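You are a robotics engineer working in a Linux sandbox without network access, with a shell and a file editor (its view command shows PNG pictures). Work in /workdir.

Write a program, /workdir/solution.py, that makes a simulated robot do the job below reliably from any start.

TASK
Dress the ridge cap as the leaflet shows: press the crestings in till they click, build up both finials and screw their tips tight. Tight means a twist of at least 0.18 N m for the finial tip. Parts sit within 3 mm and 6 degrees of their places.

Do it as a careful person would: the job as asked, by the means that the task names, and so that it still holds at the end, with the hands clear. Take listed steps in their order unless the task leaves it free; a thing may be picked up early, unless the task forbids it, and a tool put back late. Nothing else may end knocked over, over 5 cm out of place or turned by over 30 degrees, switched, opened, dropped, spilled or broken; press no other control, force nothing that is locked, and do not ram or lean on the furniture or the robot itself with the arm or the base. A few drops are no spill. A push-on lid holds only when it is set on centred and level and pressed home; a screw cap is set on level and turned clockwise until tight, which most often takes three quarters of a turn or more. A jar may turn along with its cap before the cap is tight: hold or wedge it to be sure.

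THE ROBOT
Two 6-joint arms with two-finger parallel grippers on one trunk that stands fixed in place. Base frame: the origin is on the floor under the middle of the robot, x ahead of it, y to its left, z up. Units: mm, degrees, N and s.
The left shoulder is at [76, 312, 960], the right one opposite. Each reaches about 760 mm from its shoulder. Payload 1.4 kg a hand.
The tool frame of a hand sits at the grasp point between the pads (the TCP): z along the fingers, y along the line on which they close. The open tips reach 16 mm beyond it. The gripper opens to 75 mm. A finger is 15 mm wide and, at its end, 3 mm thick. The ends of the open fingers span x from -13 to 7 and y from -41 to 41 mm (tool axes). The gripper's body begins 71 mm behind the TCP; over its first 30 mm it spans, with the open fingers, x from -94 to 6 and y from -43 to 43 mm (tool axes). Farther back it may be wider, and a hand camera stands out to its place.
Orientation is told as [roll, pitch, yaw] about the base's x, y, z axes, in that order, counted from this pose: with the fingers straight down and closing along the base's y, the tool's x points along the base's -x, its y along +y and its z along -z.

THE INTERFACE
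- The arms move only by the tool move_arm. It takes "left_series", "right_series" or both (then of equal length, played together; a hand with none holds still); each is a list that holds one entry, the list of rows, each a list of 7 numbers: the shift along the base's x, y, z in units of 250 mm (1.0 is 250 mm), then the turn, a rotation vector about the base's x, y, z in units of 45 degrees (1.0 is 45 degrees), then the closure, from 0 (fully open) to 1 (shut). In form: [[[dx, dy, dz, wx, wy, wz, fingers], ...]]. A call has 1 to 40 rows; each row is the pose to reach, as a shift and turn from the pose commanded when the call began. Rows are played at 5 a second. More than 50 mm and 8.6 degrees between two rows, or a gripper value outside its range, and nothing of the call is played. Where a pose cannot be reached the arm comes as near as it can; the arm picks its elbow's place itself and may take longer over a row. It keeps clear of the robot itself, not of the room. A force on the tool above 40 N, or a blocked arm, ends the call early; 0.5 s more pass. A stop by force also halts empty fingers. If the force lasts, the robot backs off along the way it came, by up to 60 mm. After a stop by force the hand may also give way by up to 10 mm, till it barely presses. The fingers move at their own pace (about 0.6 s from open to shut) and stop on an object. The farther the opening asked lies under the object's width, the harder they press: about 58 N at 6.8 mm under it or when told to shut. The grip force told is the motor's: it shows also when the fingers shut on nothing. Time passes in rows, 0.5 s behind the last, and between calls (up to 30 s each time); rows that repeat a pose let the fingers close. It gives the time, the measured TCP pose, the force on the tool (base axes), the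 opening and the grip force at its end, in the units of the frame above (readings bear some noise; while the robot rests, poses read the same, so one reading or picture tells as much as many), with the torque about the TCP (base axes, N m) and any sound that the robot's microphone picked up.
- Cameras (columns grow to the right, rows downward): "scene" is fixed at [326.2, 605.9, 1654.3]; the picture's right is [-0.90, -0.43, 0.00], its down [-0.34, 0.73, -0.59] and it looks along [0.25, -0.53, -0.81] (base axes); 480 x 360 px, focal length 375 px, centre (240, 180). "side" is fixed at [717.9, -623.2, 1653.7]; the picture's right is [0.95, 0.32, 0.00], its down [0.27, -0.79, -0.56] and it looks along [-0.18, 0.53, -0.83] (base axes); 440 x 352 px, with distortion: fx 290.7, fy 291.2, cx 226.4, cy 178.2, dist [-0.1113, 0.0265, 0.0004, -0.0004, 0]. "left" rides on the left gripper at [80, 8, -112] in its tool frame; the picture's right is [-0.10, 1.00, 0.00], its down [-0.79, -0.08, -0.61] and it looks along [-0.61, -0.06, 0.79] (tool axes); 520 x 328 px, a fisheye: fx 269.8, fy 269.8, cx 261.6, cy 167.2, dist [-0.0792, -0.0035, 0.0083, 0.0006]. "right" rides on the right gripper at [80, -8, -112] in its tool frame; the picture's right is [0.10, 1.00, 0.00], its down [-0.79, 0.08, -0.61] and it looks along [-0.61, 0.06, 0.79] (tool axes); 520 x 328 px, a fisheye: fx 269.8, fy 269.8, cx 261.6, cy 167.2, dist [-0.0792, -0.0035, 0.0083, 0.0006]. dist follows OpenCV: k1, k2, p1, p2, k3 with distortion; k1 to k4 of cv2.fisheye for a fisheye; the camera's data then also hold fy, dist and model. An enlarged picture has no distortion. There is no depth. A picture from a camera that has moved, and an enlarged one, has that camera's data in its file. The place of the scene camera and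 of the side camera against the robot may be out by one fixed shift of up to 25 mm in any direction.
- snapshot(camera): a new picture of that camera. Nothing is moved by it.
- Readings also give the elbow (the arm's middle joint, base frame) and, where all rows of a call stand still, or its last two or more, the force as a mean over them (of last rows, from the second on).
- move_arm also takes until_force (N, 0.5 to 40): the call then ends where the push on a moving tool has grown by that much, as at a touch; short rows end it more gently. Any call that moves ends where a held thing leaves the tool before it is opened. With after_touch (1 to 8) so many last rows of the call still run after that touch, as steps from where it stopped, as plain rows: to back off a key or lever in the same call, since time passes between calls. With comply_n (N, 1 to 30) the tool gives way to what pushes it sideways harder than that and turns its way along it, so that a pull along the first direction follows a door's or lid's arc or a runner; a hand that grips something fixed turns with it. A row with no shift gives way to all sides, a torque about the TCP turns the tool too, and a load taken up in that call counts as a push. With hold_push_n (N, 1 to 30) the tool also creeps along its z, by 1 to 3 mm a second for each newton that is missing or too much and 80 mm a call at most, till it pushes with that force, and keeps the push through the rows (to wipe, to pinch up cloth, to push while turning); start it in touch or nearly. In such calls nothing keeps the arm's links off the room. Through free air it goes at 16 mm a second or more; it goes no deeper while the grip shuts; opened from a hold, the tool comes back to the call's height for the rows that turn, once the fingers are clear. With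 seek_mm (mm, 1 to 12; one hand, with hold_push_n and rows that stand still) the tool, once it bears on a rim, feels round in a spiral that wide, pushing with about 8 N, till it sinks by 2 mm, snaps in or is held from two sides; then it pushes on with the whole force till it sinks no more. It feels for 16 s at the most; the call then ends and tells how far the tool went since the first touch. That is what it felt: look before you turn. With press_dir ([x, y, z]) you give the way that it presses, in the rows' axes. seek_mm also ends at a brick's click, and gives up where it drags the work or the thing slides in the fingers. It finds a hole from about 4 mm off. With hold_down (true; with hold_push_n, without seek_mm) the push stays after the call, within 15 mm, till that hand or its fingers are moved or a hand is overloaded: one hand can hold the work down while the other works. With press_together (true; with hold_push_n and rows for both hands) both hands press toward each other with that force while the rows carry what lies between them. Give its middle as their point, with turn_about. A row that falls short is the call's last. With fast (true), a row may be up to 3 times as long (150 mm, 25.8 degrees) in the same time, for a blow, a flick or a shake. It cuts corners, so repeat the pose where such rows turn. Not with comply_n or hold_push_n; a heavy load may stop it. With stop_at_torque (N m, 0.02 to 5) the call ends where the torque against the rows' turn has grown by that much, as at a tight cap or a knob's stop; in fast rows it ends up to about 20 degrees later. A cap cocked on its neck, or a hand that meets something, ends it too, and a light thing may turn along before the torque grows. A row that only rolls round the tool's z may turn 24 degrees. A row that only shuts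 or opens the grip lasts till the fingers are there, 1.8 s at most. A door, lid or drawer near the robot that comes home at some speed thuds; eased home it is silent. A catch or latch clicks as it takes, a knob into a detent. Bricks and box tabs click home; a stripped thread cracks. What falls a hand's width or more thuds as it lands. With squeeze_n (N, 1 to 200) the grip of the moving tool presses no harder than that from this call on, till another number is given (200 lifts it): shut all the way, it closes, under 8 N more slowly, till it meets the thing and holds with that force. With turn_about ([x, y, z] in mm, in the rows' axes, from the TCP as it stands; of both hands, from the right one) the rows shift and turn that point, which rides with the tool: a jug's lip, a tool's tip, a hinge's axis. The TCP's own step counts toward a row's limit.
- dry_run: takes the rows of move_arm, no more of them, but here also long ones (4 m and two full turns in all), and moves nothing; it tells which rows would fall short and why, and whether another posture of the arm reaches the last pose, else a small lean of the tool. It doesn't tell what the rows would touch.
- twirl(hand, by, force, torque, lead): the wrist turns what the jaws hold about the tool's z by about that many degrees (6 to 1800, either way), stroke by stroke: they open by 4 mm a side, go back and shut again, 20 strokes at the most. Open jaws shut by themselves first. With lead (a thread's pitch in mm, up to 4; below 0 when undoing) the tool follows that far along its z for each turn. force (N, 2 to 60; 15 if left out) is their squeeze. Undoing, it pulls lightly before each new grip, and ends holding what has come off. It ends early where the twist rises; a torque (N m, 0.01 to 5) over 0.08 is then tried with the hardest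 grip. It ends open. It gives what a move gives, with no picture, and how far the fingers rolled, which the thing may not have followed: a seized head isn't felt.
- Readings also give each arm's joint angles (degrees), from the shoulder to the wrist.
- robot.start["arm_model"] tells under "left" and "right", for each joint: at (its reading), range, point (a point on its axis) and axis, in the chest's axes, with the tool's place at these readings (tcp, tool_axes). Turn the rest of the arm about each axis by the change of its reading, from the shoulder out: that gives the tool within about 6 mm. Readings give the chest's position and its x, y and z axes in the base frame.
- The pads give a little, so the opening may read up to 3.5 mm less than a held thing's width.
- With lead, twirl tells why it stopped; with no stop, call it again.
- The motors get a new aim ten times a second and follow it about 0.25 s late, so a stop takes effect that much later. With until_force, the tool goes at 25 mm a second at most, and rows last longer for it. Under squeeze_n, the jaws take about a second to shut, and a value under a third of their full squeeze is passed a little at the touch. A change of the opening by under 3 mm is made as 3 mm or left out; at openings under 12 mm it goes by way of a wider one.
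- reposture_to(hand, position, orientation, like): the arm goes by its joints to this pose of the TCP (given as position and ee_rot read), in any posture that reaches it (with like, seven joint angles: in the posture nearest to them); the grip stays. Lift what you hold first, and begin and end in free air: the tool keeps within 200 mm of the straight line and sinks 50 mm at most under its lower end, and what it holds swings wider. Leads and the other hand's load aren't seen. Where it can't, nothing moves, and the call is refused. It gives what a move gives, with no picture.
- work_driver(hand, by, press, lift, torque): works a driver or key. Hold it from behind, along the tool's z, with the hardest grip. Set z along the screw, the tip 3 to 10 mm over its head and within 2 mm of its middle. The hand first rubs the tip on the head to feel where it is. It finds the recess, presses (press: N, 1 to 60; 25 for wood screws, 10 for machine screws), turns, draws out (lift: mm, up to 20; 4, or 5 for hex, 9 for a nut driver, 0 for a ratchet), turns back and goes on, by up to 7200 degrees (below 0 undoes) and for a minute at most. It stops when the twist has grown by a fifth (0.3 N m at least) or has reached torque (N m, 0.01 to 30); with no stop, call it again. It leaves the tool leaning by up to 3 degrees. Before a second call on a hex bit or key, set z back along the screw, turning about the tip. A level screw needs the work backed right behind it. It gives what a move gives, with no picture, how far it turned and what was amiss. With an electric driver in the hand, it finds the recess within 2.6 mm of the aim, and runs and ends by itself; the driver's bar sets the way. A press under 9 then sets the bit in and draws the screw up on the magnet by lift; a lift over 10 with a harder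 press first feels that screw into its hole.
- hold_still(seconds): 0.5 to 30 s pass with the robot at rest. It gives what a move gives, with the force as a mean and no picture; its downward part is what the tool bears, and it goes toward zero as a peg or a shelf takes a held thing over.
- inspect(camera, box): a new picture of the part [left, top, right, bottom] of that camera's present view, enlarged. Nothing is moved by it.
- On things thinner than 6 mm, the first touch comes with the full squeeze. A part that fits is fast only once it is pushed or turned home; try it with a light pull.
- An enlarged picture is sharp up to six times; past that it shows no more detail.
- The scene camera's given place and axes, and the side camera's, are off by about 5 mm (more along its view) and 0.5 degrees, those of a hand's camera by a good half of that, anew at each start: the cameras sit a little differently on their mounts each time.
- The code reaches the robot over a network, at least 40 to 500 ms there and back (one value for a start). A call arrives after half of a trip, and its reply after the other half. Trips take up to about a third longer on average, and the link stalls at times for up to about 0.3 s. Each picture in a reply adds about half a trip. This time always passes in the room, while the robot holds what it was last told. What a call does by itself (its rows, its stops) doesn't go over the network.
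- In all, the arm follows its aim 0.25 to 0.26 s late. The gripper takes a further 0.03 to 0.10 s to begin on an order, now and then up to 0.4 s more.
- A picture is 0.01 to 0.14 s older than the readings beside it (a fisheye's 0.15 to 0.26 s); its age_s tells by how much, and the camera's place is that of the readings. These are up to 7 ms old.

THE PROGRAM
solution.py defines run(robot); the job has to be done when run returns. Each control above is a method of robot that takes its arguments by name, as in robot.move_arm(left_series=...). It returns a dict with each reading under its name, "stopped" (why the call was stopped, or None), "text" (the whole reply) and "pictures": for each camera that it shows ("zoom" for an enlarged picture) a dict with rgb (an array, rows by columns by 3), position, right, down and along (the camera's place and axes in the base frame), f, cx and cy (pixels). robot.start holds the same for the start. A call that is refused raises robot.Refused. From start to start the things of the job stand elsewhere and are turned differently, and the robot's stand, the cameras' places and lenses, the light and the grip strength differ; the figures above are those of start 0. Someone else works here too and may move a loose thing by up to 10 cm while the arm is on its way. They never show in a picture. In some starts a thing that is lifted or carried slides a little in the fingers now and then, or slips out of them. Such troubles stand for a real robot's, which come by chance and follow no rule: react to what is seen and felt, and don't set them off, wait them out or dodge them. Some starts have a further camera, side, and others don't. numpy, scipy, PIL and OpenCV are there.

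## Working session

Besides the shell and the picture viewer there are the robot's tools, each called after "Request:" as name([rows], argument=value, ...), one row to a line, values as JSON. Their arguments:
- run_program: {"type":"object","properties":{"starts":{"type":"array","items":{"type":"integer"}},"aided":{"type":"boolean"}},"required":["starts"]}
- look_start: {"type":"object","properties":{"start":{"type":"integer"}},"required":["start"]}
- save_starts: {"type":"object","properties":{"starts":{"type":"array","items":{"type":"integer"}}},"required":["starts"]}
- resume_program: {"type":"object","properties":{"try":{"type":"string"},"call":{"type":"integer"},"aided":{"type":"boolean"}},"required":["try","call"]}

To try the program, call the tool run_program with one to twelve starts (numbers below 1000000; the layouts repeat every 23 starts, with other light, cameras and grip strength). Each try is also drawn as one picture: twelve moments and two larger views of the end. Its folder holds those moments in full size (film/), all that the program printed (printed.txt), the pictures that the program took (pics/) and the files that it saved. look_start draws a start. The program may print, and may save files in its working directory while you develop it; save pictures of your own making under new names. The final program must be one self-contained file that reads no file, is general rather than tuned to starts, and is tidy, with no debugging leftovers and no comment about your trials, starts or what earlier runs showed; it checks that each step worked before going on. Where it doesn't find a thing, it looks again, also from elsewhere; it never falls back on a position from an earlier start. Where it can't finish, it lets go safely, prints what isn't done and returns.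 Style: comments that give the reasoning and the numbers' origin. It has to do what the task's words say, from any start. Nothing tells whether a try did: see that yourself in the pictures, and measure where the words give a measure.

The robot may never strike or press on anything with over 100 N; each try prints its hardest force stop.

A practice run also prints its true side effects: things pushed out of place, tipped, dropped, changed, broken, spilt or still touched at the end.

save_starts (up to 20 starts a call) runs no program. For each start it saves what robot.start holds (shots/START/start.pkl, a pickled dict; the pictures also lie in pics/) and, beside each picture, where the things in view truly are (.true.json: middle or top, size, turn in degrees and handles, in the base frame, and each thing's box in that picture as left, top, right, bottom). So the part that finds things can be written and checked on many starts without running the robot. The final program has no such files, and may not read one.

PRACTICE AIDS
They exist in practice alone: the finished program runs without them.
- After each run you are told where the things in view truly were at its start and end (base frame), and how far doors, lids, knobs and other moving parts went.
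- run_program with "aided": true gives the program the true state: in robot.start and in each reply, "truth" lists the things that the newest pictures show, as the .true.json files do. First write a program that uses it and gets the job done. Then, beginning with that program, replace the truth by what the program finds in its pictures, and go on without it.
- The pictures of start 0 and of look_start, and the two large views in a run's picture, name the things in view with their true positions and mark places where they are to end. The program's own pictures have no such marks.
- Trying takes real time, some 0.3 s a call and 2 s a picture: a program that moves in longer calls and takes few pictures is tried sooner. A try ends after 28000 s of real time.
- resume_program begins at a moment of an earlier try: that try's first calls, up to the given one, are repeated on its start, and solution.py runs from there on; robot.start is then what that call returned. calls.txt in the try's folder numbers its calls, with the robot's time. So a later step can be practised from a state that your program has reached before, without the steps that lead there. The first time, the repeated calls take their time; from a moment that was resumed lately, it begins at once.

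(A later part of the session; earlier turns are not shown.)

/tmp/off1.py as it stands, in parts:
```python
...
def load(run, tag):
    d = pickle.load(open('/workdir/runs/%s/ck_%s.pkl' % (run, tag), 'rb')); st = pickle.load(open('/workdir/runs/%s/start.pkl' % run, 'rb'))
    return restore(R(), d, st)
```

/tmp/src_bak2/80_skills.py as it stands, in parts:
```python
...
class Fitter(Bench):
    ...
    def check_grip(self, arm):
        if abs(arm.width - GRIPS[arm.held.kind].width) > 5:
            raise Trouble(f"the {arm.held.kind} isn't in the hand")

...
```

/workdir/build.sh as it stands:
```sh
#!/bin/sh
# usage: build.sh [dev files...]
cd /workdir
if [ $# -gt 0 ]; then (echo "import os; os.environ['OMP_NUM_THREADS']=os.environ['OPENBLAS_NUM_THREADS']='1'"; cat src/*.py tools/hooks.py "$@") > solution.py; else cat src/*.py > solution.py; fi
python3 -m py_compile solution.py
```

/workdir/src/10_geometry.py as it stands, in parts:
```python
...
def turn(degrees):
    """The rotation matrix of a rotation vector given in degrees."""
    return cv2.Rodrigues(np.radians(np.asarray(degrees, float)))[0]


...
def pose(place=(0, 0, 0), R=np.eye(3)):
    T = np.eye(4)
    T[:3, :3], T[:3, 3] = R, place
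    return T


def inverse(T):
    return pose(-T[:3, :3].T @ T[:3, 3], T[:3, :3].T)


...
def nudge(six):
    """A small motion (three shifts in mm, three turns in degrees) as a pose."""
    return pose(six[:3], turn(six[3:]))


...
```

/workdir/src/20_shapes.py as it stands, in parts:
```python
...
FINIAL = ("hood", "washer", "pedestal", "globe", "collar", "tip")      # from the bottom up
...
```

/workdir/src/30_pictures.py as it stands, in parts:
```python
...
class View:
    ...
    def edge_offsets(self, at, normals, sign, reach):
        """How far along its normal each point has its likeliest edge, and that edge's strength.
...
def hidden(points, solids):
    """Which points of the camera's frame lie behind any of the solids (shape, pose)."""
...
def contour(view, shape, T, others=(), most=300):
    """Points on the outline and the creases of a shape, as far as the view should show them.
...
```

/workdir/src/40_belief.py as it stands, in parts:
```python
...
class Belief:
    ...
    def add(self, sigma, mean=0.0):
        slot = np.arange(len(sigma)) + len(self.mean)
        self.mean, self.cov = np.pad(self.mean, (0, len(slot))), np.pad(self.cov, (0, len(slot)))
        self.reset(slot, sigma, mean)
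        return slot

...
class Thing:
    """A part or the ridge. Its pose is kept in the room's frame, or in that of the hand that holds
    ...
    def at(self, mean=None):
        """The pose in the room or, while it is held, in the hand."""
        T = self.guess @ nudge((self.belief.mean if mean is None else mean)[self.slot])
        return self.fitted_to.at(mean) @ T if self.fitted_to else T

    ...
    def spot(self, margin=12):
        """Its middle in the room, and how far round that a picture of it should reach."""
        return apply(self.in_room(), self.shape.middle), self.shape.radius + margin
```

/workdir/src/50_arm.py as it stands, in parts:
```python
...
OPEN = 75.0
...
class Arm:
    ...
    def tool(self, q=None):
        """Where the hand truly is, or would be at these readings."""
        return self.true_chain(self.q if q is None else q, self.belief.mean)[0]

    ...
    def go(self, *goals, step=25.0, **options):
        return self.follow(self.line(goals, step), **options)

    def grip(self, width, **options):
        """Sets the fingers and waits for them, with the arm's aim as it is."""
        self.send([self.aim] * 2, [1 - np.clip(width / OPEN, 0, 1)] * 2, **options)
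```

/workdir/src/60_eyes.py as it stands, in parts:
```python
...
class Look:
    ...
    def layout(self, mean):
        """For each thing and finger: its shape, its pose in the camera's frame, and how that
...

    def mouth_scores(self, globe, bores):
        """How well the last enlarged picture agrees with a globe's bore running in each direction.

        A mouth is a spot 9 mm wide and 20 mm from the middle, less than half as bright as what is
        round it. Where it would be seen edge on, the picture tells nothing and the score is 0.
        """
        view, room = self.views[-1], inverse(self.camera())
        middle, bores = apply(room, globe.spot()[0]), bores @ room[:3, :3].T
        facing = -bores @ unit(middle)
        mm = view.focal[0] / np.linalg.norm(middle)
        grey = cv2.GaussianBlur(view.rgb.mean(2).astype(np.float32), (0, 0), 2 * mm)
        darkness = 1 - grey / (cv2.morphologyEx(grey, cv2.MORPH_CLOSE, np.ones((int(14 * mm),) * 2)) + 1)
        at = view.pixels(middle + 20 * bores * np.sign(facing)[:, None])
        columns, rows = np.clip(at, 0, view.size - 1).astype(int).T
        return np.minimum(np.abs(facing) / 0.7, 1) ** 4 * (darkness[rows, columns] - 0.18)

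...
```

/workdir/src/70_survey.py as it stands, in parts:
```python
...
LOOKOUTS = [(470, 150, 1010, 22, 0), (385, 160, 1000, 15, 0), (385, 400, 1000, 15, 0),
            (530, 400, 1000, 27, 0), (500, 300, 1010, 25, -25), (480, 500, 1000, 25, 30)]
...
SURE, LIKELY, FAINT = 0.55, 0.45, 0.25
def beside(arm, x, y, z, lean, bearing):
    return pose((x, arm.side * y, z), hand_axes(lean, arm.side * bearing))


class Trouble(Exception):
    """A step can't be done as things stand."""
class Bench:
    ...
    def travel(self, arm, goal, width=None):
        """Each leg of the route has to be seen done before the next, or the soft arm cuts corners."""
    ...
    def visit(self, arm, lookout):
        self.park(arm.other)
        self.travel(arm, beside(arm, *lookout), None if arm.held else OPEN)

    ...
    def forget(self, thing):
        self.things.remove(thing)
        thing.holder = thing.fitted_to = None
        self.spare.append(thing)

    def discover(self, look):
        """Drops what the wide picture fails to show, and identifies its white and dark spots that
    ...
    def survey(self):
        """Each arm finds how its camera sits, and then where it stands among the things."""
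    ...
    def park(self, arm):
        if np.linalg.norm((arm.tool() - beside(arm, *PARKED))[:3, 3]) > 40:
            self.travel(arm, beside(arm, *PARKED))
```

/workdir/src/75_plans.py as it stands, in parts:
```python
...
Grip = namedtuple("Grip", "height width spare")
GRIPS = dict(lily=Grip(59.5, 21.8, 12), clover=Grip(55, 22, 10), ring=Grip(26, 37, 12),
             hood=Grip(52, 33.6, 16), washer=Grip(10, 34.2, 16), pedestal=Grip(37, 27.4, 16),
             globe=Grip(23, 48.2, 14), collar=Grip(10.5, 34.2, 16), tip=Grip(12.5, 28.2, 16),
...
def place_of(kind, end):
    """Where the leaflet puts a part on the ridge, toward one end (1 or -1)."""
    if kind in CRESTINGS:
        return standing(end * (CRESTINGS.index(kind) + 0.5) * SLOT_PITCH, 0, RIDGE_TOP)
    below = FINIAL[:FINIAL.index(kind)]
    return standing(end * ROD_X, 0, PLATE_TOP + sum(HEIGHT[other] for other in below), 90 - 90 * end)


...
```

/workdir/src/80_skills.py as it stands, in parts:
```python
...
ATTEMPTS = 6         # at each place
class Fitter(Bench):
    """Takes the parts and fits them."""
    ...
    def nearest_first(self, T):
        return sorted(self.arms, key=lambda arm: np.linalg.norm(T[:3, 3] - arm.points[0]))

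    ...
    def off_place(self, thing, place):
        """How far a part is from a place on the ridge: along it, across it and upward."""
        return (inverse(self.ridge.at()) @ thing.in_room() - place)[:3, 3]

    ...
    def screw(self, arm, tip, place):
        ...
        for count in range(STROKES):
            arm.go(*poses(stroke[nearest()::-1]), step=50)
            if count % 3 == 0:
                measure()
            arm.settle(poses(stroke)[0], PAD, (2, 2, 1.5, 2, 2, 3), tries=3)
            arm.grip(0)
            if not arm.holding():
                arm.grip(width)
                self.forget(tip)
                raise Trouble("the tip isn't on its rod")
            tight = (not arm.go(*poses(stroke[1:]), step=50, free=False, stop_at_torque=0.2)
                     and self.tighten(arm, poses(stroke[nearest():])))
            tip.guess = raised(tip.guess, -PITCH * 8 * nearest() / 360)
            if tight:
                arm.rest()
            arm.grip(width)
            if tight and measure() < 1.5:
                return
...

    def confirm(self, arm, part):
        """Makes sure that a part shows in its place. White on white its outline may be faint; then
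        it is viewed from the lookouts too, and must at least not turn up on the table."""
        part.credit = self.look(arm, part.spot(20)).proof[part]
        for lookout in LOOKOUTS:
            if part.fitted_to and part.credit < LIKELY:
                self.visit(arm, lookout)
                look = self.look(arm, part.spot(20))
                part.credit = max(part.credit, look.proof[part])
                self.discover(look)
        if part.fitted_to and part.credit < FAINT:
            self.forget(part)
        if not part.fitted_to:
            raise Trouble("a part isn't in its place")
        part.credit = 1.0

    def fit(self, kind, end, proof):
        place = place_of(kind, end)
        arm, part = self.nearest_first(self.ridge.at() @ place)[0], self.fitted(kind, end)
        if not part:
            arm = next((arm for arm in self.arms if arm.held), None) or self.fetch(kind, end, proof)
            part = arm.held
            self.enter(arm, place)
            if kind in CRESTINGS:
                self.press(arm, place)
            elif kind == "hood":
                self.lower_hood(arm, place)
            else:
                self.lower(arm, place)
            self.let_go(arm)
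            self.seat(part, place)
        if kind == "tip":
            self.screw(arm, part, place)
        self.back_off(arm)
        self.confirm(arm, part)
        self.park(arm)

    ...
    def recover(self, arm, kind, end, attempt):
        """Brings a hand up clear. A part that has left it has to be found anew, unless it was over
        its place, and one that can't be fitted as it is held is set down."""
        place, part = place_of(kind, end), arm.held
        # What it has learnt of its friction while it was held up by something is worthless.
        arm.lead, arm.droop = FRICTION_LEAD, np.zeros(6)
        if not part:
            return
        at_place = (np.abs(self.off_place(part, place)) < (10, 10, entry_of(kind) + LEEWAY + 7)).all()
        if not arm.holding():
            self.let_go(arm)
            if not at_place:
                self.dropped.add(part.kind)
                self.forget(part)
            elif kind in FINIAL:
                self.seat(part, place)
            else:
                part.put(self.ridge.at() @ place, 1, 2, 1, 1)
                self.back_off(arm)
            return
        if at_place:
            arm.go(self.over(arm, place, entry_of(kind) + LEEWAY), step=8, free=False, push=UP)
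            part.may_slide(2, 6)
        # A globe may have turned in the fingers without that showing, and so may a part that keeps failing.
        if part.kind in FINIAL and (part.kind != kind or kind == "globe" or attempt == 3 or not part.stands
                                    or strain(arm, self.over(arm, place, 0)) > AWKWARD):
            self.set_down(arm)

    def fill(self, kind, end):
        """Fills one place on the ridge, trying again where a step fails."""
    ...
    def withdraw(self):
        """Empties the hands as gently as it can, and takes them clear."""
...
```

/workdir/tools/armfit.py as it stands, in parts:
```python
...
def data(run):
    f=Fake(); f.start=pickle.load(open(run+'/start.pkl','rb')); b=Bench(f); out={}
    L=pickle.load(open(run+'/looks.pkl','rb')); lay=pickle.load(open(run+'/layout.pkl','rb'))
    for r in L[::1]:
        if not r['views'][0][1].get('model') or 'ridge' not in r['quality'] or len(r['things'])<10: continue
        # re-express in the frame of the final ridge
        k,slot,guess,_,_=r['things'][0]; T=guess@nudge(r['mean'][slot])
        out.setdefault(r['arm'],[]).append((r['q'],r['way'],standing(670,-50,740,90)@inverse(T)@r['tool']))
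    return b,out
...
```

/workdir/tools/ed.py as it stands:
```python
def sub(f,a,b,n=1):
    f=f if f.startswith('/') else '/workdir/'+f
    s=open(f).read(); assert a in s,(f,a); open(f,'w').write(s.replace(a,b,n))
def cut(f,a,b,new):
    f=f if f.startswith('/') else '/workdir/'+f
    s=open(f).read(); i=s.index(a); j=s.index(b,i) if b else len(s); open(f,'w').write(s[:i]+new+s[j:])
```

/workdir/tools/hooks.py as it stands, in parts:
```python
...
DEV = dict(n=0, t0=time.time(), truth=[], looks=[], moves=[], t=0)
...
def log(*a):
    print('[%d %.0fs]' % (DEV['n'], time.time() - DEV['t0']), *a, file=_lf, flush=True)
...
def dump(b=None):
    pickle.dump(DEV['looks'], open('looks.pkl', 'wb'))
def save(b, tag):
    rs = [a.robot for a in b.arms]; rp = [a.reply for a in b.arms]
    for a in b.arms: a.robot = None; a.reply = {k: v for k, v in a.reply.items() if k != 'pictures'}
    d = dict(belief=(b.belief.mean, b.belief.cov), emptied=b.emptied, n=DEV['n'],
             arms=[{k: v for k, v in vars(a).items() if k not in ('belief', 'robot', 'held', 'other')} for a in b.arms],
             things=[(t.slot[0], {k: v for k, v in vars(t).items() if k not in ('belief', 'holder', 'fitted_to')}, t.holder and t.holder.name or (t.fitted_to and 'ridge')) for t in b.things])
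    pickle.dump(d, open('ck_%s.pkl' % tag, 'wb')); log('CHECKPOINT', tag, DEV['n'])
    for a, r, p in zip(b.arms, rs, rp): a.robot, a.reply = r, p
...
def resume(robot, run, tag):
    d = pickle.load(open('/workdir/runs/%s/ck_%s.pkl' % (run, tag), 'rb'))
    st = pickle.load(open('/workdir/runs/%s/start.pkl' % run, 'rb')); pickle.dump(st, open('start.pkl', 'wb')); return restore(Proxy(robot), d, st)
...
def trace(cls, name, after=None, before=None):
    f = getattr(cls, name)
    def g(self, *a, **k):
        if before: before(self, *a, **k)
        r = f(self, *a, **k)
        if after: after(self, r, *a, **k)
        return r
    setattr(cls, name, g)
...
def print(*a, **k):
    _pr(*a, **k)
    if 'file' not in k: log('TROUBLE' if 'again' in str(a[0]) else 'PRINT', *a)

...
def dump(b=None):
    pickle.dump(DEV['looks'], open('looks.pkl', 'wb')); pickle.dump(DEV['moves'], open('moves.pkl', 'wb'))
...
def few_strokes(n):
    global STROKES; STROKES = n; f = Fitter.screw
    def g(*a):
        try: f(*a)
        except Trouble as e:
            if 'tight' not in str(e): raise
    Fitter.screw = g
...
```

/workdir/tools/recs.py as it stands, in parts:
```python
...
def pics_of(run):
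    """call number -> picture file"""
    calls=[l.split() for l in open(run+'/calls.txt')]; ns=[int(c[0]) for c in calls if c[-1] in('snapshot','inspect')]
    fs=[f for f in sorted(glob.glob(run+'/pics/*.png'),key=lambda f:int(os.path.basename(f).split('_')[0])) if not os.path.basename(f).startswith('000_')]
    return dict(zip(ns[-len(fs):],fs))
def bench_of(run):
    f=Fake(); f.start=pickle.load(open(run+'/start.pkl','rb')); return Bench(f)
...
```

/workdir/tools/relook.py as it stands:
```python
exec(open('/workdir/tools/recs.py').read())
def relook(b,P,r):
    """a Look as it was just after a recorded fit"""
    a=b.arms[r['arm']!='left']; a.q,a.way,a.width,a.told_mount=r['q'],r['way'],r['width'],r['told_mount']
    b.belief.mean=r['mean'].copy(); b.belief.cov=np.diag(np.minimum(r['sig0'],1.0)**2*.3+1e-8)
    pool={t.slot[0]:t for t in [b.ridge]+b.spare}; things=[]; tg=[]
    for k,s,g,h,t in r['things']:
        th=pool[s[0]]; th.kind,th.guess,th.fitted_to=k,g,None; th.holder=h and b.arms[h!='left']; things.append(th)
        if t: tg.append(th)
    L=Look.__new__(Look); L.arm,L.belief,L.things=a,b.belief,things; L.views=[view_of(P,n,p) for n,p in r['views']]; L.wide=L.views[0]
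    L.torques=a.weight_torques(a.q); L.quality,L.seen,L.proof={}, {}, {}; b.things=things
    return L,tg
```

```bash
cd /workdir; cat tools/recs.py; PYTHONPATH=tools python3 - <<'E'
from ed import *
sub('src/60_eyes.py','''    def mouth_scores(self''','''    def sees_through(self, part):
        """Whether the last picture shows the edges of the ridge's rod where a part should hide them."""
        view, screens = self.views[-1], self.layout(self.belief.mean)[1]
        body, ridge = screens.pop(part), screens.pop(part.fitted_to)
        outline = contour(view, *ridge, screens.values())
        behind = outline.rim & hidden(outline.points, [body])
        if behind.sum() < 12:
            return False
        strength = view.edge_offsets(outline.at[behind], outline.normals[behind], outline.sign[behind], 4)[1]
        return np.mean(strength > 3) > 0.7

    def mouth_scores(self''')
E
./build.sh tools/x1.py
```

```text
exec(open('/workdir/tools/offline.py').read())
import glob
def pics_of(run):
    """call number -> picture file"""
    calls=[l.split() for l in open(run+'/calls.txt')]; ns=[int(c[0]) for c in calls if c[-1] in('snapshot','inspect')]
    fs=[f for f in sorted(glob.glob(run+'/pics/*.png'),key=lambda f:int(os.path.basename(f).split('_')[0])) if not os.path.basename(f).startswith('000_')]
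    return dict(zip(ns[-len(fs):],fs))
def bench_of(run):
    f=Fake(); f.start=pickle.load(open(run+'/start.pkl','rb')); return Bench(f)
def rec_scene(b,r):
    """camera pose and things (kind, pose in camera frame) of a recorded fit"""
    a=b.arms[r['arm']!='left']; m=r['mean']; hand=inverse(r['told_mount']@nudge(m[a.mount])); room=hand@inverse(r['tool'])
    return [(k,(hand if h else room)@g@nudge(m[s]),h) for k,s,g,h,t in r['things'] if h in(None,r['arm'])]
def view_of(P,n,p): return View(dict(p,rgb=cv2.imread(P[n])[...,::-1].copy()))
def rectify(v,T,y,x0,x1,z0,z1,s=10):
    X,Z=np.meshgrid(np.arange(x0,x1,1/s),np.arange(z1,z0,-1/s)); Y=y(X,Z) if callable(y) else np.full_like(X,y)
    at=v.pixels(apply(T,np.stack([X,Y,Z],-1))).astype(np.float32); im=cv2.remap(v.rgb[...,::-1],at[...,0],at[...,1],cv2.INTER_CUBIC).copy()
    for x in range(x0,x1,5):
        for z in range(z0,z1,5): cv2.circle(im,((x-x0)*s,(z1-z)*s),1,(0,0,255) if x%10==0 and z%10==0 else (255,0,0),-1)
    for x in range(x0,x1,10): cv2.putText(im,str(x),((x-x0)*s,12),0,.4,(0,0,255))
    for z in range(z0,z1,10): cv2.putText(im,str(z),(0,(z1-z)*s),0,.4,(0,0,255))
    return im
```

```bash
cd /workdir; cat > /tmp/rodtest.py <<'E'
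import os; os.chdir('/tmp')
exec(open('/workdir/tools/relook.py').read())
import re, sys
def stats(L, part, ridge):
    view, screens = L.views[-1], L.layout(L.belief.mean)[1]
    body, rd = screens.pop(part), screens.pop(ridge)
    o = contour(view, *rd, screens.values())
    if len(o.at) == 0: return 0, [], []
    behind = o.rim & hidden(o.points, [body])
    if behind.sum() < 3: return behind.sum(), [], []
    off, st = view.edge_offsets(o.at[behind], o.normals[behind], o.sign[behind], 4)
    return behind.sum(), off, st
out = []
for run in sys.argv[2:]:
    run = '/workdir/runs/' + run
    try: looks = pickle.load(open(run + '/looks.pkl', 'rb'))
    except Exception: continue
    P = pics_of(run); b = bench_of(run); n0 = None
    for line in open(run + '/log.txt'):
        m = re.match(r'\[(\d+) \d+s\] (LOWER|LOWER_HOOD|SCREWED|FITTED) (\w+) (\S+)', line)
        if not m: continue
        if m[2] != 'FITTED': n0 = int(m[1]); continue
        kind, n1 = m[3], int(m[1])
        if kind not in FINIAL or n0 is None: continue
        recs = [r for r in looks if n0 < r['views'][0][0] <= n1 and r['views'][0][1].get('model') != 'fisheye']
        for k, r in enumerate(recs):
            if r['views'][0][0] not in P: continue
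            L, tg = relook(b, P, r); ridge = [t for t in L.things if t.kind == 'ridge'][0]
            end = int(m[4]); goal = ridge.at() @ place_of(kind, end)
            c = [t for t in L.things if t.kind == kind and np.linalg.norm((t.at() - goal)[:3, 3]) < 12]
            if not c: continue
            out.append((run, r['views'][0][0], k, kind, True, *stats(L, c[0], ridge), r['quality'].get(kind)))
            if kind != 'tip':
                nk = FINIAL[FINIAL.index(kind) + 1]; t = Thing.__new__(Thing); t.belief, t.slot = b.belief, c[0].slot
                t.kind, t.holder, t.fitted_to = nk, None, None
                t.guess = ridge.at() @ place_of(nk, end) @ inverse(nudge(b.belief.mean[t.slot]))
                L.things = L.things + [t]
                out.append((run, r['views'][0][0], k, nk, False, *stats(L, t, ridge), None))
        n0 = None
pickle.dump(out, open(sys.argv[1], 'wb')); print(len(out))
E
(python3 /tmp/rodtest.py /tmp/rt1.pkl $(ls runs | grep -E "^0(69|57)_") & python3 /tmp/rodtest.py /tmp/rt2.pkl $(ls runs | grep -E "^0(60|50)_"); wait) 2>&1 | tail -8
```

```text
AttributeError: 'Fake' object has no attribute 'Refused'
Traceback (most recent call last):
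  File "/tmp/rodtest.py", line 18, in <module>
    P = pics_of(run); b = bench_of(run); n0 = None
                          ~~~~~~~~^^^^^
  File "<string>", line 9, in bench_of
  File "<string>", line 1148, in __init__
AttributeError: 'Fake' object has no attribute 'Refused'
```

```bash
cd /workdir; sed -i 's/^import re, sys/import re, sys\nFake.Refused = RuntimeError/' /tmp/rodtest.py; time (python3 /tmp/rodtest.py /tmp/rt1.pkl $(ls runs | grep -E "^0(69|57)_") & python3 /tmp/rodtest.py /tmp/rt2.pkl $(ls runs | grep -E "^0(60|50)_"); wait) 2>&1 | tail -8
cat > /tmp/rtshow.py <<'E'
import pickle,numpy as np
D=pickle.load(open('/tmp/rt1.pkl','rb'))+pickle.load(open('/tmp/rt2.pkl','rb'))
for name,f in (('s>3',lambda o,s:np.mean(s>3)),('s>2&o<3',lambda o,s:np.mean((s>2)&(np.abs(o)<3))),('s>1.5',lambda o,s:np.mean(s>1.5)),('s>5',lambda o,s:np.mean(s>5))):
  print(name)
  for kind in ('hood','washer','pedestal','globe','collar','tip'):
    s=''
    for pres in (True,False):
        R=[d for d in D if d[3]==kind and d[4]==pres]; v=np.array([f(d[6],d[7]) for d in R if d[5]>=12])
        if len(v): s+='  %s n=%d/%d pts %d '%('present' if pres else 'ABSENT',len(v),len(R),np.median([d[5] for d in R]))+str(np.percentile(v,[0,5,50,95,100]).round(2))
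    print(' ',kind,s)
E
python3 /tmp/rtshow.py
```

```text
460
530
s>3
  hood   present n=99/99 pts 101 [0.   0.01 0.04 0.14 0.22]
  washer   present n=90/90 pts 18 [0.   0.   0.   0.06 0.12]
  pedestal   present n=89/89 pts 69 [0.   0.   0.03 0.06 0.09]  ABSENT n=90/90 pts 97 [0.77 0.79 0.98 1.   1.  ]
  globe   present n=87/87 pts 87 [0.   0.   0.   0.02 0.03]  ABSENT n=89/89 pts 61 [0.93 0.95 0.98 1.   1.  ]
  collar   present n=87/87 pts 25 [0.   0.   0.04 0.08 0.09]  ABSENT n=87/87 pts 24 [0.8  0.89 1.   1.   1.  ]
  tip   present n=86/86 pts 33 [0.   0.   0.   0.11 0.12]  ABSENT n=87/87 pts 55 [0.83 0.86 0.93 1.   1.  ]
s>2&o<3
  hood   present n=99/99 pts 101 [0.   0.01 0.03 0.11 0.21]
  washer   present n=90/90 pts 18 [0.   0.   0.   0.11 0.17]
  pedestal   present n=89/89 pts 69 [0.   0.   0.03 0.06 0.08]  ABSENT n=90/90 pts 97 [0.59 0.87 0.99 1.   1.  ]
  globe   present n=87/87 pts 87 [0.   0.   0.   0.02 0.03]  ABSENT n=89/89 pts 61 [0.95 0.97 1.   1.   1.  ]
  collar   present n=87/87 pts 25 [0.   0.   0.04 0.08 0.09]  ABSENT n=87/87 pts 24 [0.88 0.92 1.   1.   1.  ]
  tip   present n=86/86 pts 33 [0.   0.   0.   0.06 0.12]  ABSENT n=87/87 pts 55 [0.78 0.82 0.89 1.   1.  ]
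s>1.5
  hood   present n=99/99 pts 101 [0.   0.02 0.05 0.16 0.24]
  washer   present n=90/90 pts 18 [0.   0.   0.06 0.18 0.32]
  pedestal   present n=89/89 pts 69 [0.   0.   0.03 0.06 0.09]  ABSENT n=90/90 pts 97 [0.94 0.97 1.   1.   1.  ]
  globe   present n=87/87 pts 87 [0.   0.   0.01 0.02 0.03]  ABSENT n=89/89 pts 61 [0.97 0.98 1.   1.   1.  ]
  collar   present n=87/87 pts 25 [0.   0.04 0.08 0.08 0.09]  ABSENT n=87/87 pts 24 [0.95 0.96 1.   1.   1.  ]
  tip   present n=86/86 pts 33 [0.   0.   0.   0.15 0.24]  ABSENT n=87/87 pts 55 [0.87 0.89 0.98 1.   1.  ]
s>5
  hood   present n=99/99 pts 101 [0.   0.01 0.03 0.14 0.22]
  washer   present n=90/90 pts 18 [0.   0.   0.   0.06 0.12]
  pedestal   present n=89/89 pts 69 [0.   0.   0.01 0.06 0.09]  ABSENT n=90/90 pts 97 [0.65 0.71 0.94 0.99 1.  ]
  globe   present n=87/87 pts 87 [0.   0.   0.   0.01 0.03]  ABSENT n=89/89 pts 61 [0.68 0.85 0.95 0.99 1.  ]
  collar   present n=87/87 pts 25 [0.   0.   0.04 0.08 0.09]  ABSENT n=87/87 pts 24 [0.45 0.73 0.91 1.   1.  ]
  tip   present n=86/86 pts 33 [0.   0.   0.   0.09 0.12]  ABSENT n=87/87 pts 55 [0.47 0.68 0.85 0.96 1.  ]
real	0m9.317s
user	0m15.487s
sys	0m0.539s
```

```bash
cd /workdir; PYTHONPATH=tools python3 - <<'E'
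from ed import *
cut('src/60_eyes.py','    def sees_through(self','    def mouth_scores(self','''    def sees_through(self, part):
        """Whether the last picture shows the rod's edges where a finial's part should hide them.

        Some 0.9 of a bare rod's outline lies on edges, and at most 0.25 of a covered one's.
        """
        view, screens = self.views[-1], self.layout(self.belief.mean)[1]
        body, ridge = screens.pop(part), screens.pop(part.fitted_to)
        rod = contour(view, *ridge, screens.values())
        behind = rod.rim & hidden(rod.points, [body])
        return behind.sum() >= 6 and np.mean(
            view.edge_offsets(rod.at[behind], rod.normals[behind], rod.sign[behind], 4)[1] > 3) > 0.6

''')
cut('src/80_skills.py','    def confirm(self','    def fit(self','''    def lose(self, part):
        self.dropped.add(part.kind)
        self.forget(part)

    def confirm(self, arm, part):
        """Makes sure that a part shows in its place. White on white its outline may be faint; then
        it is viewed from the lookouts too, and must at least not turn up on the table.

        The outline alone isn't enough, since a washer's also fits the hood's bare neck.
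        """
        part.credit = 0
        for lookout in (None, *LOOKOUTS):
            if lookout:
                self.visit(arm, lookout)
            look = self.look(arm, part.spot(20))
            if part.kind in FINIAL and look.sees_through(part):
                part.credit = 0
                break
            part.credit = max(part.credit, look.proof[part])
            if lookout:
                self.discover(look)
            if not part.fitted_to or part.credit >= LIKELY:
                break
        if part.fitted_to and part.credit < FAINT:
            self.lose(part)
        if not part.fitted_to:
            raise Trouble("a part isn't in its place")
        part.credit = 1.0

''')
sub('src/80_skills.py','''                self.dropped.add(part.kind)
                self.forget(part)
            elif''','''                self.lose(part)
            elif''')
sub('src/80_skills.py','''                self.forget(tip)
                raise''','''                self.lose(tip)
                raise''')
sub('src/75_plans.py','washer=Grip(10, 34.2, 16)','washer=Grip(8.5, 34.2, 16)')
E
sed -i 's/d\[5\]>=12/d[5]>=6/' /tmp/rtshow.py; python3 /tmp/rtshow.py | head -7
cat > tools/x18.py <<'E'
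# drops over the rod
DONE = set(); _lu = Fitter.line_up
def line_up(self, arm, place, height, *a, **k):
    _lu(self, arm, place, height, *a, **k)
    key = (arm.held.kind, int(np.sign(place[0, 3])))
    if key in DROPS and key not in DONE:
        DONE.add(key); r = RND.choice([0, 3, 5, 7]); b = RND.uniform(0, 360)
        if r: arm.go(pose(turn((0, 0, b)) @ (r, 0, 0)) @ arm.tool())
        log('DROPPED', arm.name, key, r, self.off_place(arm.held, place)); arm.grip(arm.width + 10); arm.grip(0)
        self.check_grip(arm)
Fitter.line_up = line_up
trace(Look, 'sees_through', lambda l, r, p: log('THROUGH', p.kind, r))
few_strokes(1); ATTEMPTS = 4
def where(kind): return [(d['centre'], d.get('tilt')) for d in DEV['truth'] if kind in d['name'].replace('finial', '')]
def _run(robot):
    global RND, DROPS; RND = np.random.default_rng(int(abs(robot.start['left_position'][0]) * 10))
    DROPS = {(k, e) for k in FINIAL for e in (1, -1) if RND.uniform() < dict(hood=0.15, washer=0.8, pedestal=0.35, globe=0.25, collar=0.7, tip=0.5)[k]}
    b = Fitter(robot); b.survey(); dead = set()
    for kind in FINIAL:
        for end in (1, -1):
            if end in dead: continue
            try:
                b.fill(kind, end)
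                if (kind, end) in DONE: log('RECOVERED', kind, end, where(kind))
            except b.mishaps as e:
                dead.add(end); b.withdraw(); log('GAVEUP', kind, end, e, where(kind)); save(b, 'gaveup%s%d' % (kind, end))
                for arm in b.nearest_first(b.ridge.at() @ place_of(kind, end))[:1]:
                    b.travel(arm, beside(arm, *LOOKOUTS[2]), OPEN); cv2.imwrite('lost_%s_%s.png' % (kind, arm.name), b.look(arm).wide.rgb[..., ::-1]); b.park(arm)
E
./build.sh tools/x1.py tools/x18.py 2>&1; ./build.sh tools/x18.py; tail -5 tools/hooks.py | cut -c1-100; cat tools/x1.py | wc -c
```

```text
s>3
  hood   present n=99/99 pts 101 [0.   0.01 0.04 0.14 0.22]
  washer   present n=90/90 pts 18 [0.   0.   0.   0.06 0.12]  ABSENT n=92/99 pts 7 [0.71 0.88 1.   1.   1.  ]
  pedestal   present n=89/89 pts 69 [0.   0.   0.03 0.06 0.09]  ABSENT n=90/90 pts 97 [0.77 0.79 0.98 1.   1.  ]
  globe   present n=87/87 pts 87 [0.   0.   0.   0.02 0.03]  ABSENT n=89/89 pts 61 [0.93 0.95 0.98 1.   1.  ]
  collar   present n=87/87 pts 25 [0.   0.   0.04 0.08 0.09]  ABSENT n=87/87 pts 24 [0.8  0.89 1.   1.   1.  ]
  tip   present n=86/86 pts 33 [0.   0.   0.   0.11 0.12]  ABSENT n=87/87 pts 55 [0.83 0.86 0.93 1.   1.  ]
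def run(robot):
    try: pickle.dump(dict(robot.start), open('start.pkl', 'wb')); _run(Proxy(robot))
    except Exception: log(traceback.format_exc())
    finally: dump()
trace(Fitter, 'rake', lambda b, r, t, p, *a: log('RAKED', p.part.at()[:3, 3], heading(p.part.at()[:3
1
```

Request:
run_program(starts=[230,231,232,233,234,235,236,237], aided=true)

```text
start 230: the program ran to its end; ended at 1370 s after 907 calls; force stops 0; side effects: none; picture: runs/071_start230/film.png
truly, at the start (base frame, mm): end hood middle [773.0, 346.0, 767.0], turned 68.0 degrees; weather washer middle [454.0, 254.0, 744.0], turned 76.0 degrees; finial pedestal middle [571.0, 234.0, 758.0], turned 84.0 degrees; finial globe middle [560.0, 321.0, 762.0], turned 56.0 degrees; finial collar middle [453.0, 318.0, 746.0], turned 77.0 degrees; end hood middle [676.0, -370.0, 767.0], turned -94.0 degrees; weather washer middle [650.0, -468.0, 744.0], turned -98.0 degrees; finial pedestal middle [459.0, -441.0, 758.0], turned -117.0 degrees; finial globe middle [574.0, -339.0, 762.0], turned -76.0 degrees; finial collar middle [494.0, -323.0, 746.0], turned -77.0 degrees; lily cresting middle [527.0, 68.0, 793.0], turned -97.0 degrees; clover cresting middle [518.0, -4.0, 783.0], turned -97.0 degrees; ring cresting middle [536.0, 139.0, 774.0], turned -97.0 degrees; finial tip middle [538.0, 441.0, 779.0], turned -117.0 degrees; lily cresting middle [514.0, -238.0, 793.0], turned -99.0 degrees; clover cresting middle [537.0, -96.0, 783.0], turned -99.0 degrees
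truly, at the end (base frame, mm): end hood middle [671.0, 142.0, 775.0], turned 90.0 degrees; weather washer middle [670.0, 127.0, 806.0], turned 77.0 degrees; finial pedestal middle [671.0, 127.0, 828.0], turned 75.0 degrees; finial globe middle [670.0, 128.0, 868.0], turned 41.0 degrees; finial collar middle [670.0, 127.0, 896.0], turned 62.0 degrees; end hood middle [670.0, -244.0, 775.0], turned -90.0 degrees; weather washer middle [670.0, -229.0, 806.0], turned -77.0 degrees; finial pedestal middle [670.0, -228.0, 828.0], turned -55.0 degrees; finial globe middle [670.0, -228.0, 868.0], turned -66.0 degrees; finial collar middle [670.0, -229.0, 896.0], turned -82.0 degrees; lily cresting middle [527.0, 68.0, 793.0], turned -97.0 degrees; clover cresting middle [518.0, -4.0, 783.0], turned -97.0 degrees; ring cresting middle [536.0, 139.0, 774.0], turned -97.0 degrees; finial tip middle [670.0, 127.0, 948.0], turned 111.0 degrees; lily cresting middle [514.0, -238.0, 793.0], turned -99.0 degrees; clover cresting middle [537.0, -96.0, 783.0], turned -99.0 degrees
Trying again: the hood isn't where it was.
Trying again: the washer isn't in the hand.
Trying again: the pedestal isn't in the hand.
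Trying again: the globe isn't in the hand.
Trying again: the collar isn't in the hand.

start 231: the program ran to its end; ended at 3122 s after 1852 calls; force stops 0; side effects: none; picture: runs/071_start231/film.png
truly, at the start (base frame, mm): end hood middle [737.0, 316.0, 767.0], turned 76.0 degrees; weather washer middle [450.0, 264.0, 744.0], turned 91.0 degrees; finial pedestal middle [573.0, 277.0, 758.0], turned 98.0 degrees; finial globe middle [581.0, 378.0, 762.0], turned 124.0 degrees; finial collar middle [500.0, 338.0, 746.0], turned 74.0 degrees; end hood middle [685.0, -429.0, 767.0], turned -64.0 degrees; weather washer middle [550.0, -428.0, 744.0], turned -87.0 degrees; finial pedestal middle [478.0, -451.0, 758.0], turned -119.0 degrees; finial globe middle [558.0, -327.0, 762.0], turned -85.0 degrees; finial collar middle [436.0, -308.0, 746.0], turned -92.0 degrees; lily cresting middle [548.0, 81.0, 793.0], turned -99.0 degrees; clover cresting middle [536.0, 10.0, 783.0], turned -99.0 degrees; ring cresting middle [559.0, 152.0, 774.0], turned -99.0 degrees; finial tip middle [612.0, 449.0, 779.0], turned -66.0 degrees; lily cresting middle [558.0, -231.0, 793.0], turned -70.0 degrees; clover cresting middle [509.0, -96.0, 783.0], turned -70.0 degrees
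truly, at the end (base frame, mm): end hood middle [669.0, 143.0, 775.0], turned 90.0 degrees; weather washer middle [670.0, 127.0, 806.0], turned 132.0 degrees; finial pedestal middle [670.0, 128.0, 828.0], turned 78.0 degrees; finial globe middle [671.0, 127.0, 868.0], turned 93.0 degrees; finial collar middle [596.0, 132.0, 746.0], turned -143.0 degrees; end hood middle [671.0, -244.0, 775.0], turned -91.0 degrees; weather washer middle [671.0, -228.0, 806.0], turned -118.0 degrees; finial pedestal middle [670.0, -228.0, 828.0], turned -91.0 degrees; finial globe middle [671.0, -228.0, 868.0], turned -111.0 degrees; finial collar middle [670.0, -229.0, 896.0], turned -88.0 degrees; lily cresting middle [548.0, 81.0, 793.0], turned -99.0 degrees; clover cresting middle [536.0, 10.0, 783.0], turned -99.0 degrees; ring cresting middle [559.0, 152.0, 774.0], turned -99.0 degrees; finial tip middle [612.0, 449.0, 779.0], turned -66.0 degrees; lily cresting middle [545.0, -234.0, 793.0], turned -75.0 degrees; clover cresting middle [507.0, -95.0, 783.0], turned -74.0 degrees
Trying again: the hood isn't in the hand.
Trying again: the washer isn't in the hand.
Trying again: the washer isn't in the hand.
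Trying again: the globe isn't in the hand.
Trying again: a part isn't in its place.
Trying again: the collar isn't in the hand.
Trying again: a part isn't in its place.
Trying again: the collar can't be reached.
Trying again: the collar isn't in the hand.

start 232: the program ran to its end; ended at 2698 s after 1898 calls; force stops 0; side effects: none; picture: runs/071_start232/film.png
truly, at the start (base frame, mm): end hood middle [765.0, 297.0, 767.0], turned 54.0 degrees; weather washer middle [451.0, 246.0, 744.0], turned 113.0 degrees; finial pedestal middle [561.0, 126.0, 758.0], turned 119.0 degrees; finial globe middle [551.0, 353.0, 762.0], turned 84.0 degrees; finial collar middle [547.0, 289.0, 746.0], turned 82.0 degrees; end hood middle [749.0, -373.0, 767.0], turned -84.0 degrees; weather washer middle [611.0, -492.0, 744.0], turned -118.0 degrees; finial pedestal middle [504.0, -464.0, 758.0], turned -99.0 degrees; finial globe middle [552.0, -339.0, 762.0], turned -103.0 degrees; finial collar middle [459.0, -333.0, 746.0], turned -73.0 degrees; lily cresting middle [477.0, 85.0, 793.0], turned -87.0 degrees; clover cresting middle [480.0, 13.0, 783.0], turned -87.0 degrees; ring cresting middle [473.0, 157.0, 774.0], turned -87.0 degrees; finial tip middle [486.0, 364.0, 779.0], turned -66.0 degrees; lily cresting middle [494.0, -249.0, 793.0], turned -101.0 degrees; clover cresting middle [522.0, -108.0, 783.0], turned -101.0 degrees
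truly, at the end (base frame, mm): end hood middle [671.0, 143.0, 815.0], turned 88.0 degrees; weather washer middle [673.0, 258.0, 744.0], turned 129.0 degrees; finial pedestal middle [561.0, 126.0, 758.0], turned 119.0 degrees; finial globe middle [530.0, 399.0, 762.0], turned 85.0 degrees; finial collar middle [613.0, 311.0, 746.0], turned 71.0 degrees; end hood middle [669.0, -244.0, 775.0], turned -90.0 degrees; weather washer middle [670.0, -228.0, 806.0], turned -29.0 degrees; finial pedestal middle [670.0, -227.0, 828.0], turned -70.0 degrees; finial globe middle [670.0, -229.0, 868.0], turned -110.0 degrees; finial collar middle [749.0, -248.0, 746.0], turned -28.0 degrees; lily cresting middle [477.0, 85.0, 793.0], turned -87.0 degrees; clover cresting middle [480.0, 13.0, 783.0], turned -87.0 degrees; ring cresting middle [473.0, 157.0, 774.0], turned -87.0 degrees; finial tip middle [486.0, 364.0, 779.0], turned -66.0 degrees; lily cresting middle [494.0, -249.0, 793.0], turned -101.0 degrees; clover cresting middle [522.0, -108.0, 783.0], turned -101.0 degrees
Trying again: the hood isn't in the hand.
Trying again: the washer sticks on its rod.
Trying again: the washer sticks on its rod.
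Trying again: the washer sticks on its rod.
Trying again: the washer isn't in the hand.
Trying again: the globe isn't in the hand.
Trying again: the collar isn't in the hand.
Trying again: a part isn't in its place.
Trying again: the collar can't be reached.

start 233: the program ran to its end; ended at 1080 s after 779 calls; force stops 0; side effects: none; picture: runs/071_start233/film.png
truly, at the start (base frame, mm): end hood middle [737.0, 342.0, 767.0], turned 80.0 degrees; weather washer middle [461.0, 220.0, 744.0], turned 59.0 degrees; finial pedestal middle [554.0, 237.0, 758.0], turned 75.0 degrees; finial globe middle [553.0, 310.0, 762.0], turned 92.0 degrees; finial collar middle [476.0, 289.0, 746.0], turned 75.0 degrees; end hood middle [741.0, -367.0, 767.0], turned -87.0 degrees; weather washer middle [545.0, -469.0, 744.0], turned -85.0 degrees; finial pedestal middle [462.0, -432.0, 758.0], turned -73.0 degrees; finial globe middle [562.0, -301.0, 762.0], turned -99.0 degrees; finial collar middle [549.0, -373.0, 746.0], turned -101.0 degrees; lily cresting middle [495.0, 66.0, 793.0], turned -108.0 degrees; clover cresting middle [472.0, -2.0, 783.0], turned -108.0 degrees; ring cresting middle [517.0, 134.0, 774.0], turned -108.0 degrees; finial tip middle [565.0, 456.0, 779.0], turned -96.0 degrees; lily cresting middle [479.0, -242.0, 793.0], turned -96.0 degrees; clover cresting middle [493.0, -99.0, 783.0], turned -96.0 degrees
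truly, at the end (base frame, mm): end hood middle [671.0, 143.0, 775.0], turned 90.0 degrees; weather washer middle [671.0, 127.0, 806.0], turned 11.0 degrees; finial pedestal middle [669.0, 127.0, 828.0], turned 88.0 degrees; finial globe middle [670.0, 128.0, 868.0], turned 100.0 degrees; finial collar middle [670.0, 128.0, 896.0], turned 68.0 degrees; end hood middle [670.0, -244.0, 775.0], turned -89.0 degrees; weather washer middle [670.0, -229.0, 806.0], turned -71.0 degrees; finial pedestal middle [670.0, -228.0, 828.0], turned -43.0 degrees; finial globe middle [670.0, -228.0, 868.0], turned -104.0 degrees; finial collar middle [670.0, -228.0, 896.0], turned -104.0 degrees; lily cresting middle [494.0, 66.0, 793.0], turned -108.0 degrees; clover cresting middle [472.0, -2.0, 783.0], turned -108.0 degrees; ring cresting middle [507.0, 137.0, 776.0], turned -108.0 degrees; finial tip middle [670.0, 128.0, 948.0], turned 133.0 degrees; lily cresting middle [479.0, -242.0, 793.0], turned -96.0 degrees; clover cresting middle [493.0, -99.0, 783.0], turned -96.0 degrees
Trying again: the washer isn't in the hand.
Trying again: a part isn't in its place.
Trying again: the washer isn't in the hand.
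Trying again: the pedestal isn't in the hand.
Trying again: the globe isn't in the hand.
Trying again: the collar isn't in the hand.
Trying again: the collar isn't in the hand.

start 234: the program ran to its end; ended at 2178 s after 1351 calls; force stops 0; side effects: none; picture: runs/071_start234/film.png
truly, at the start (base frame, mm): end hood middle [792.0, 262.0, 767.0], turned 76.0 degrees; weather washer middle [474.0, 231.0, 744.0], turned 71.0 degrees; finial pedestal middle [576.0, 282.0, 758.0], turned 81.0 degrees; finial globe middle [639.0, 364.0, 762.0], turned 103.0 degrees; finial collar middle [459.0, 306.0, 746.0], turned 58.0 degrees; end hood middle [811.0, -459.0, 767.0], turned -58.0 degrees; weather washer middle [555.0, -495.0, 744.0], turned -68.0 degrees; finial pedestal middle [460.0, -403.0, 758.0], turned -82.0 degrees; finial globe middle [635.0, -377.0, 762.0], turned -66.0 degrees; finial collar middle [509.0, -331.0, 746.0], turned -54.0 degrees; lily cresting middle [479.0, 89.0, 793.0], turned -70.0 degrees; clover cresting middle [504.0, 22.0, 783.0], turned -70.0 degrees; ring cresting middle [455.0, 157.0, 774.0], turned -70.0 degrees; finial tip middle [560.0, 399.0, 779.0], turned -99.0 degrees; lily cresting middle [504.0, -229.0, 793.0], turned -80.0 degrees; clover cresting middle [478.0, -87.0, 783.0], turned -80.0 degrees
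truly, at the end (base frame, mm): end hood middle [672.0, 143.0, 775.0], turned 89.0 degrees; weather washer middle [671.0, 128.0, 806.0], turned 120.0 degrees; finial pedestal middle [671.0, 128.0, 828.0], turned 58.0 degrees; finial globe middle [671.0, 129.0, 868.0], turned 58.0 degrees; finial collar middle [670.0, 128.0, 896.0], turned 57.0 degrees; end hood middle [670.0, -243.0, 815.0], turned -88.0 degrees; weather washer middle [670.0, -228.0, 847.0], turned -21.0 degrees; finial pedestal middle [460.0, -403.0, 758.0], turned -82.0 degrees; finial globe middle [635.0, -377.0, 762.0], turned -66.0 degrees; finial collar middle [509.0, -331.0, 746.0], turned -54.0 degrees; lily cresting middle [479.0, 89.0, 793.0], turned -70.0 degrees; clover cresting middle [504.0, 22.0, 783.0], turned -70.0 degrees; ring cresting middle [455.0, 157.0, 774.0], turned -70.0 degrees; finial tip middle [671.0, 128.0, 948.0], turned 46.0 degrees; lily cresting middle [504.0, -229.0, 793.0], turned -80.0 degrees; clover cresting middle [478.0, -87.0, 783.0], turned -80.0 degrees
Trying again: the hood isn't in the hand.
Trying again: the hood isn't in the hand.
Trying again: the washer isn't in the hand.
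Trying again: the washer isn't in the hand.
Trying again: a part isn't in its place.
Trying again: no washer is to be seen.
Trying again: the collar isn't where it was.
Trying again: the tip isn't in the hand.
Trying again: the tip isn't on its rod.
Trying again: the tip isn't in the hand.

start 235: the program ran to its end; ended at 1153 s after 862 calls; force stops 0; side effects: none; picture: runs/071_start235/film.png
truly, at the start (base frame, mm): end hood middle [683.0, 263.0, 767.0], turned 93.0 degrees; weather washer middle [479.0, 234.0, 744.0], turned 87.0 degrees; finial pedestal middle [559.0, 288.0, 758.0], turned 71.0 degrees; finial globe middle [584.0, 368.0, 762.0], turned 89.0 degrees; finial collar middle [449.0, 294.0, 746.0], turned 90.0 degrees; end hood middle [695.0, -418.0, 767.0], turned -95.0 degrees; weather washer middle [453.0, -474.0, 744.0], turned -98.0 degrees; finial pedestal middle [503.0, -408.0, 758.0], turned -110.0 degrees; finial globe middle [553.0, -320.0, 762.0], turned -89.0 degrees; finial collar middle [445.0, -329.0, 746.0], turned -96.0 degrees; lily cresting middle [515.0, 79.0, 793.0], turned -109.0 degrees; clover cresting middle [492.0, 10.0, 783.0], turned -109.0 degrees; ring cresting middle [539.0, 147.0, 774.0], turned -109.0 degrees; finial tip middle [437.0, 400.0, 779.0], turned -92.0 degrees; lily cresting middle [457.0, -245.0, 793.0], turned -92.0 degrees; clover cresting middle [461.0, -101.0, 783.0], turned -92.0 degrees
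truly, at the end (base frame, mm): end hood middle [671.0, 143.0, 775.0], turned 91.0 degrees; weather washer middle [670.0, 128.0, 806.0], turned 89.0 degrees; finial pedestal middle [671.0, 128.0, 828.0], turned 50.0 degrees; finial globe middle [671.0, 128.0, 868.0], turned 59.0 degrees; finial collar middle [670.0, 128.0, 896.0], turned 81.0 degrees; end hood middle [670.0, -244.0, 775.0], turned -91.0 degrees; weather washer middle [671.0, -227.0, 806.0], turned -87.0 degrees; finial pedestal middle [670.0, -227.0, 828.0], turned -91.0 degrees; finial globe middle [671.0, -229.0, 868.0], turned -76.0 degrees; finial collar middle [670.0, -227.0, 896.0], turned -104.0 degrees; lily cresting middle [515.0, 79.0, 793.0], turned -109.0 degrees; clover cresting middle [492.0, 10.0, 783.0], turned -109.0 degrees; ring cresting middle [539.0, 147.0, 774.0], turned -109.0 degrees; finial tip middle [670.0, 128.0, 948.0], turned 137.0 degrees; lily cresting middle [457.0, -245.0, 793.0], turned -92.0 degrees; clover cresting middle [461.0, -101.0, 783.0], turned -92.0 degrees
Trying again: the washer isn't in the hand.
Trying again: the washer isn't in the hand.
Trying again: the globe isn't in the hand.
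Trying again: the collar isn't in the hand.
Trying again: the collar isn't in the hand.

start 236: the program ran to its end; ended at 1264 s after 924 calls; force stops 0; side effects: ridge seal0 on the floor; picture: runs/071_start236/film.png
truly, at the start (base frame, mm): end hood middle [773.0, 342.0, 767.0], turned 60.0 degrees; weather washer middle [604.0, 322.0, 744.0], turned 106.0 degrees; finial pedestal middle [591.0, 224.0, 758.0], turned 90.0 degrees; finial globe middle [627.0, 390.0, 762.0], turned 97.0 degrees; finial collar middle [486.0, 279.0, 746.0], turned 87.0 degrees; end hood middle [745.0, -371.0, 767.0], turned -98.0 degrees; weather washer middle [621.0, -406.0, 744.0], turned -112.0 degrees; finial pedestal middle [480.0, -432.0, 758.0], turned -61.0 degrees; finial globe middle [552.0, -291.0, 762.0], turned -75.0 degrees; finial collar middle [558.0, -360.0, 746.0], turned -68.0 degrees; lily cresting middle [510.0, 83.0, 793.0], turned -82.0 degrees; clover cresting middle [520.0, 12.0, 783.0], turned -82.0 degrees; ring cresting middle [501.0, 155.0, 774.0], turned -82.0 degrees; finial tip middle [548.0, 445.0, 779.0], turned -114.0 degrees; lily cresting middle [466.0, -219.0, 793.0], turned -85.0 degrees; clover cresting middle [453.0, -75.0, 783.0], turned -85.0 degrees
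truly, at the end (base frame, mm): end hood middle [670.0, 143.0, 775.0], turned 90.0 degrees; weather washer middle [528.0, 155.0, 4.0], turned -179.0 degrees; finial pedestal middle [670.0, 128.0, 820.0], turned -171.0 degrees; finial globe middle [670.0, 128.0, 860.0], turned 58.0 degrees; finial collar middle [670.0, 128.0, 888.0], turned 65.0 degrees; end hood middle [671.0, -243.0, 775.0], turned -90.0 degrees; weather washer middle [670.0, -227.0, 806.0], turned -73.0 degrees; finial pedestal middle [671.0, -228.0, 828.0], turned -31.0 degrees; finial globe middle [670.0, -228.0, 868.0], turned -72.0 degrees; finial collar middle [670.0, -228.0, 896.0], turned -32.0 degrees; lily cresting middle [509.0, 83.0, 793.0], turned -84.0 degrees; clover cresting middle [520.0, 12.0, 783.0], turned -82.0 degrees; ring cresting middle [499.0, 154.0, 774.0], turned -81.0 degrees; finial tip middle [670.0, 128.0, 948.0], turned 110.0 degrees; lily cresting middle [466.0, -219.0, 793.0], turned -85.0 degrees; clover cresting middle [453.0, -75.0, 783.0], turned -85.0 degrees
Trying again: the washer isn't in the hand.
Trying again: the pedestal isn't where it was.
Trying again: the pedestal isn't in the hand.
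Trying again: a part isn't in its place.
Trying again: the globe isn't in the hand.
Trying again: the collar isn't in the hand.
Trying again: the collar isn't in the hand.

start 237: the program ran to its end; ended at 909 s after 700 calls; force stops 0; side effects: none; picture: runs/071_start237/film.png
truly, at the start (base frame, mm): end hood middle [758.0, 357.0, 767.0], turned 107.0 degrees; weather washer middle [477.0, 251.0, 744.0], turned 68.0 degrees; finial pedestal middle [564.0, 263.0, 758.0], turned 67.0 degrees; finial globe middle [640.0, 278.0, 762.0], turned 74.0 degrees; finial collar middle [501.0, 348.0, 746.0], turned 66.0 degrees; end hood middle [681.0, -483.0, 767.0], turned -98.0 degrees; weather washer middle [537.0, -438.0, 744.0], turned -95.0 degrees; finial pedestal middle [468.0, -448.0, 758.0], turned -91.0 degrees; finial globe middle [630.0, -383.0, 762.0], turned -87.0 degrees; finial collar middle [578.0, -253.0, 746.0], turned -90.0 degrees; lily cresting middle [471.0, 70.0, 793.0], turned -80.0 degrees; clover cresting middle [483.0, -1.0, 783.0], turned -80.0 degrees; ring cresting middle [459.0, 141.0, 774.0], turned -80.0 degrees; finial tip middle [603.0, 425.0, 779.0], turned -103.0 degrees; lily cresting middle [512.0, -233.0, 793.0], turned -93.0 degrees; clover cresting middle [520.0, -89.0, 783.0], turned -93.0 degrees
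truly, at the end (base frame, mm): end hood middle [669.0, 143.0, 775.0], turned 90.0 degrees; weather washer middle [670.0, 127.0, 806.0], turned 67.0 degrees; finial pedestal middle [671.0, 128.0, 828.0], turned 92.0 degrees; finial globe middle [670.0, 128.0, 868.0], turned 53.0 degrees; finial collar middle [670.0, 128.0, 896.0], turned 58.0 degrees; end hood middle [669.0, -243.0, 775.0], turned -89.0 degrees; weather washer middle [670.0, -229.0, 806.0], turned -64.0 degrees; finial pedestal middle [670.0, -228.0, 828.0], turned -58.0 degrees; finial globe middle [670.0, -228.0, 868.0], turned -90.0 degrees; finial collar middle [669.0, -227.0, 896.0], turned -150.0 degrees; lily cresting middle [471.0, 70.0, 793.0], turned -80.0 degrees; clover cresting middle [483.0, -1.0, 783.0], turned -80.0 degrees; ring cresting middle [459.0, 141.0, 774.0], turned -80.0 degrees; finial tip middle [670.0, 128.0, 948.0], turned 137.0 degrees; lily cresting middle [512.0, -233.0, 793.0], turned -93.0 degrees; clover cresting middle [520.0, -89.0, 783.0], turned -93.0 degrees
Trying again: the hood isn't in the hand.
Trying again: the washer isn't in the hand.
Trying again: the pedestal isn't in the hand.
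Trying again: the globe isn't in the hand.
Trying again: the collar isn't in the hand.
Trying again: the collar isn't in the hand.
```

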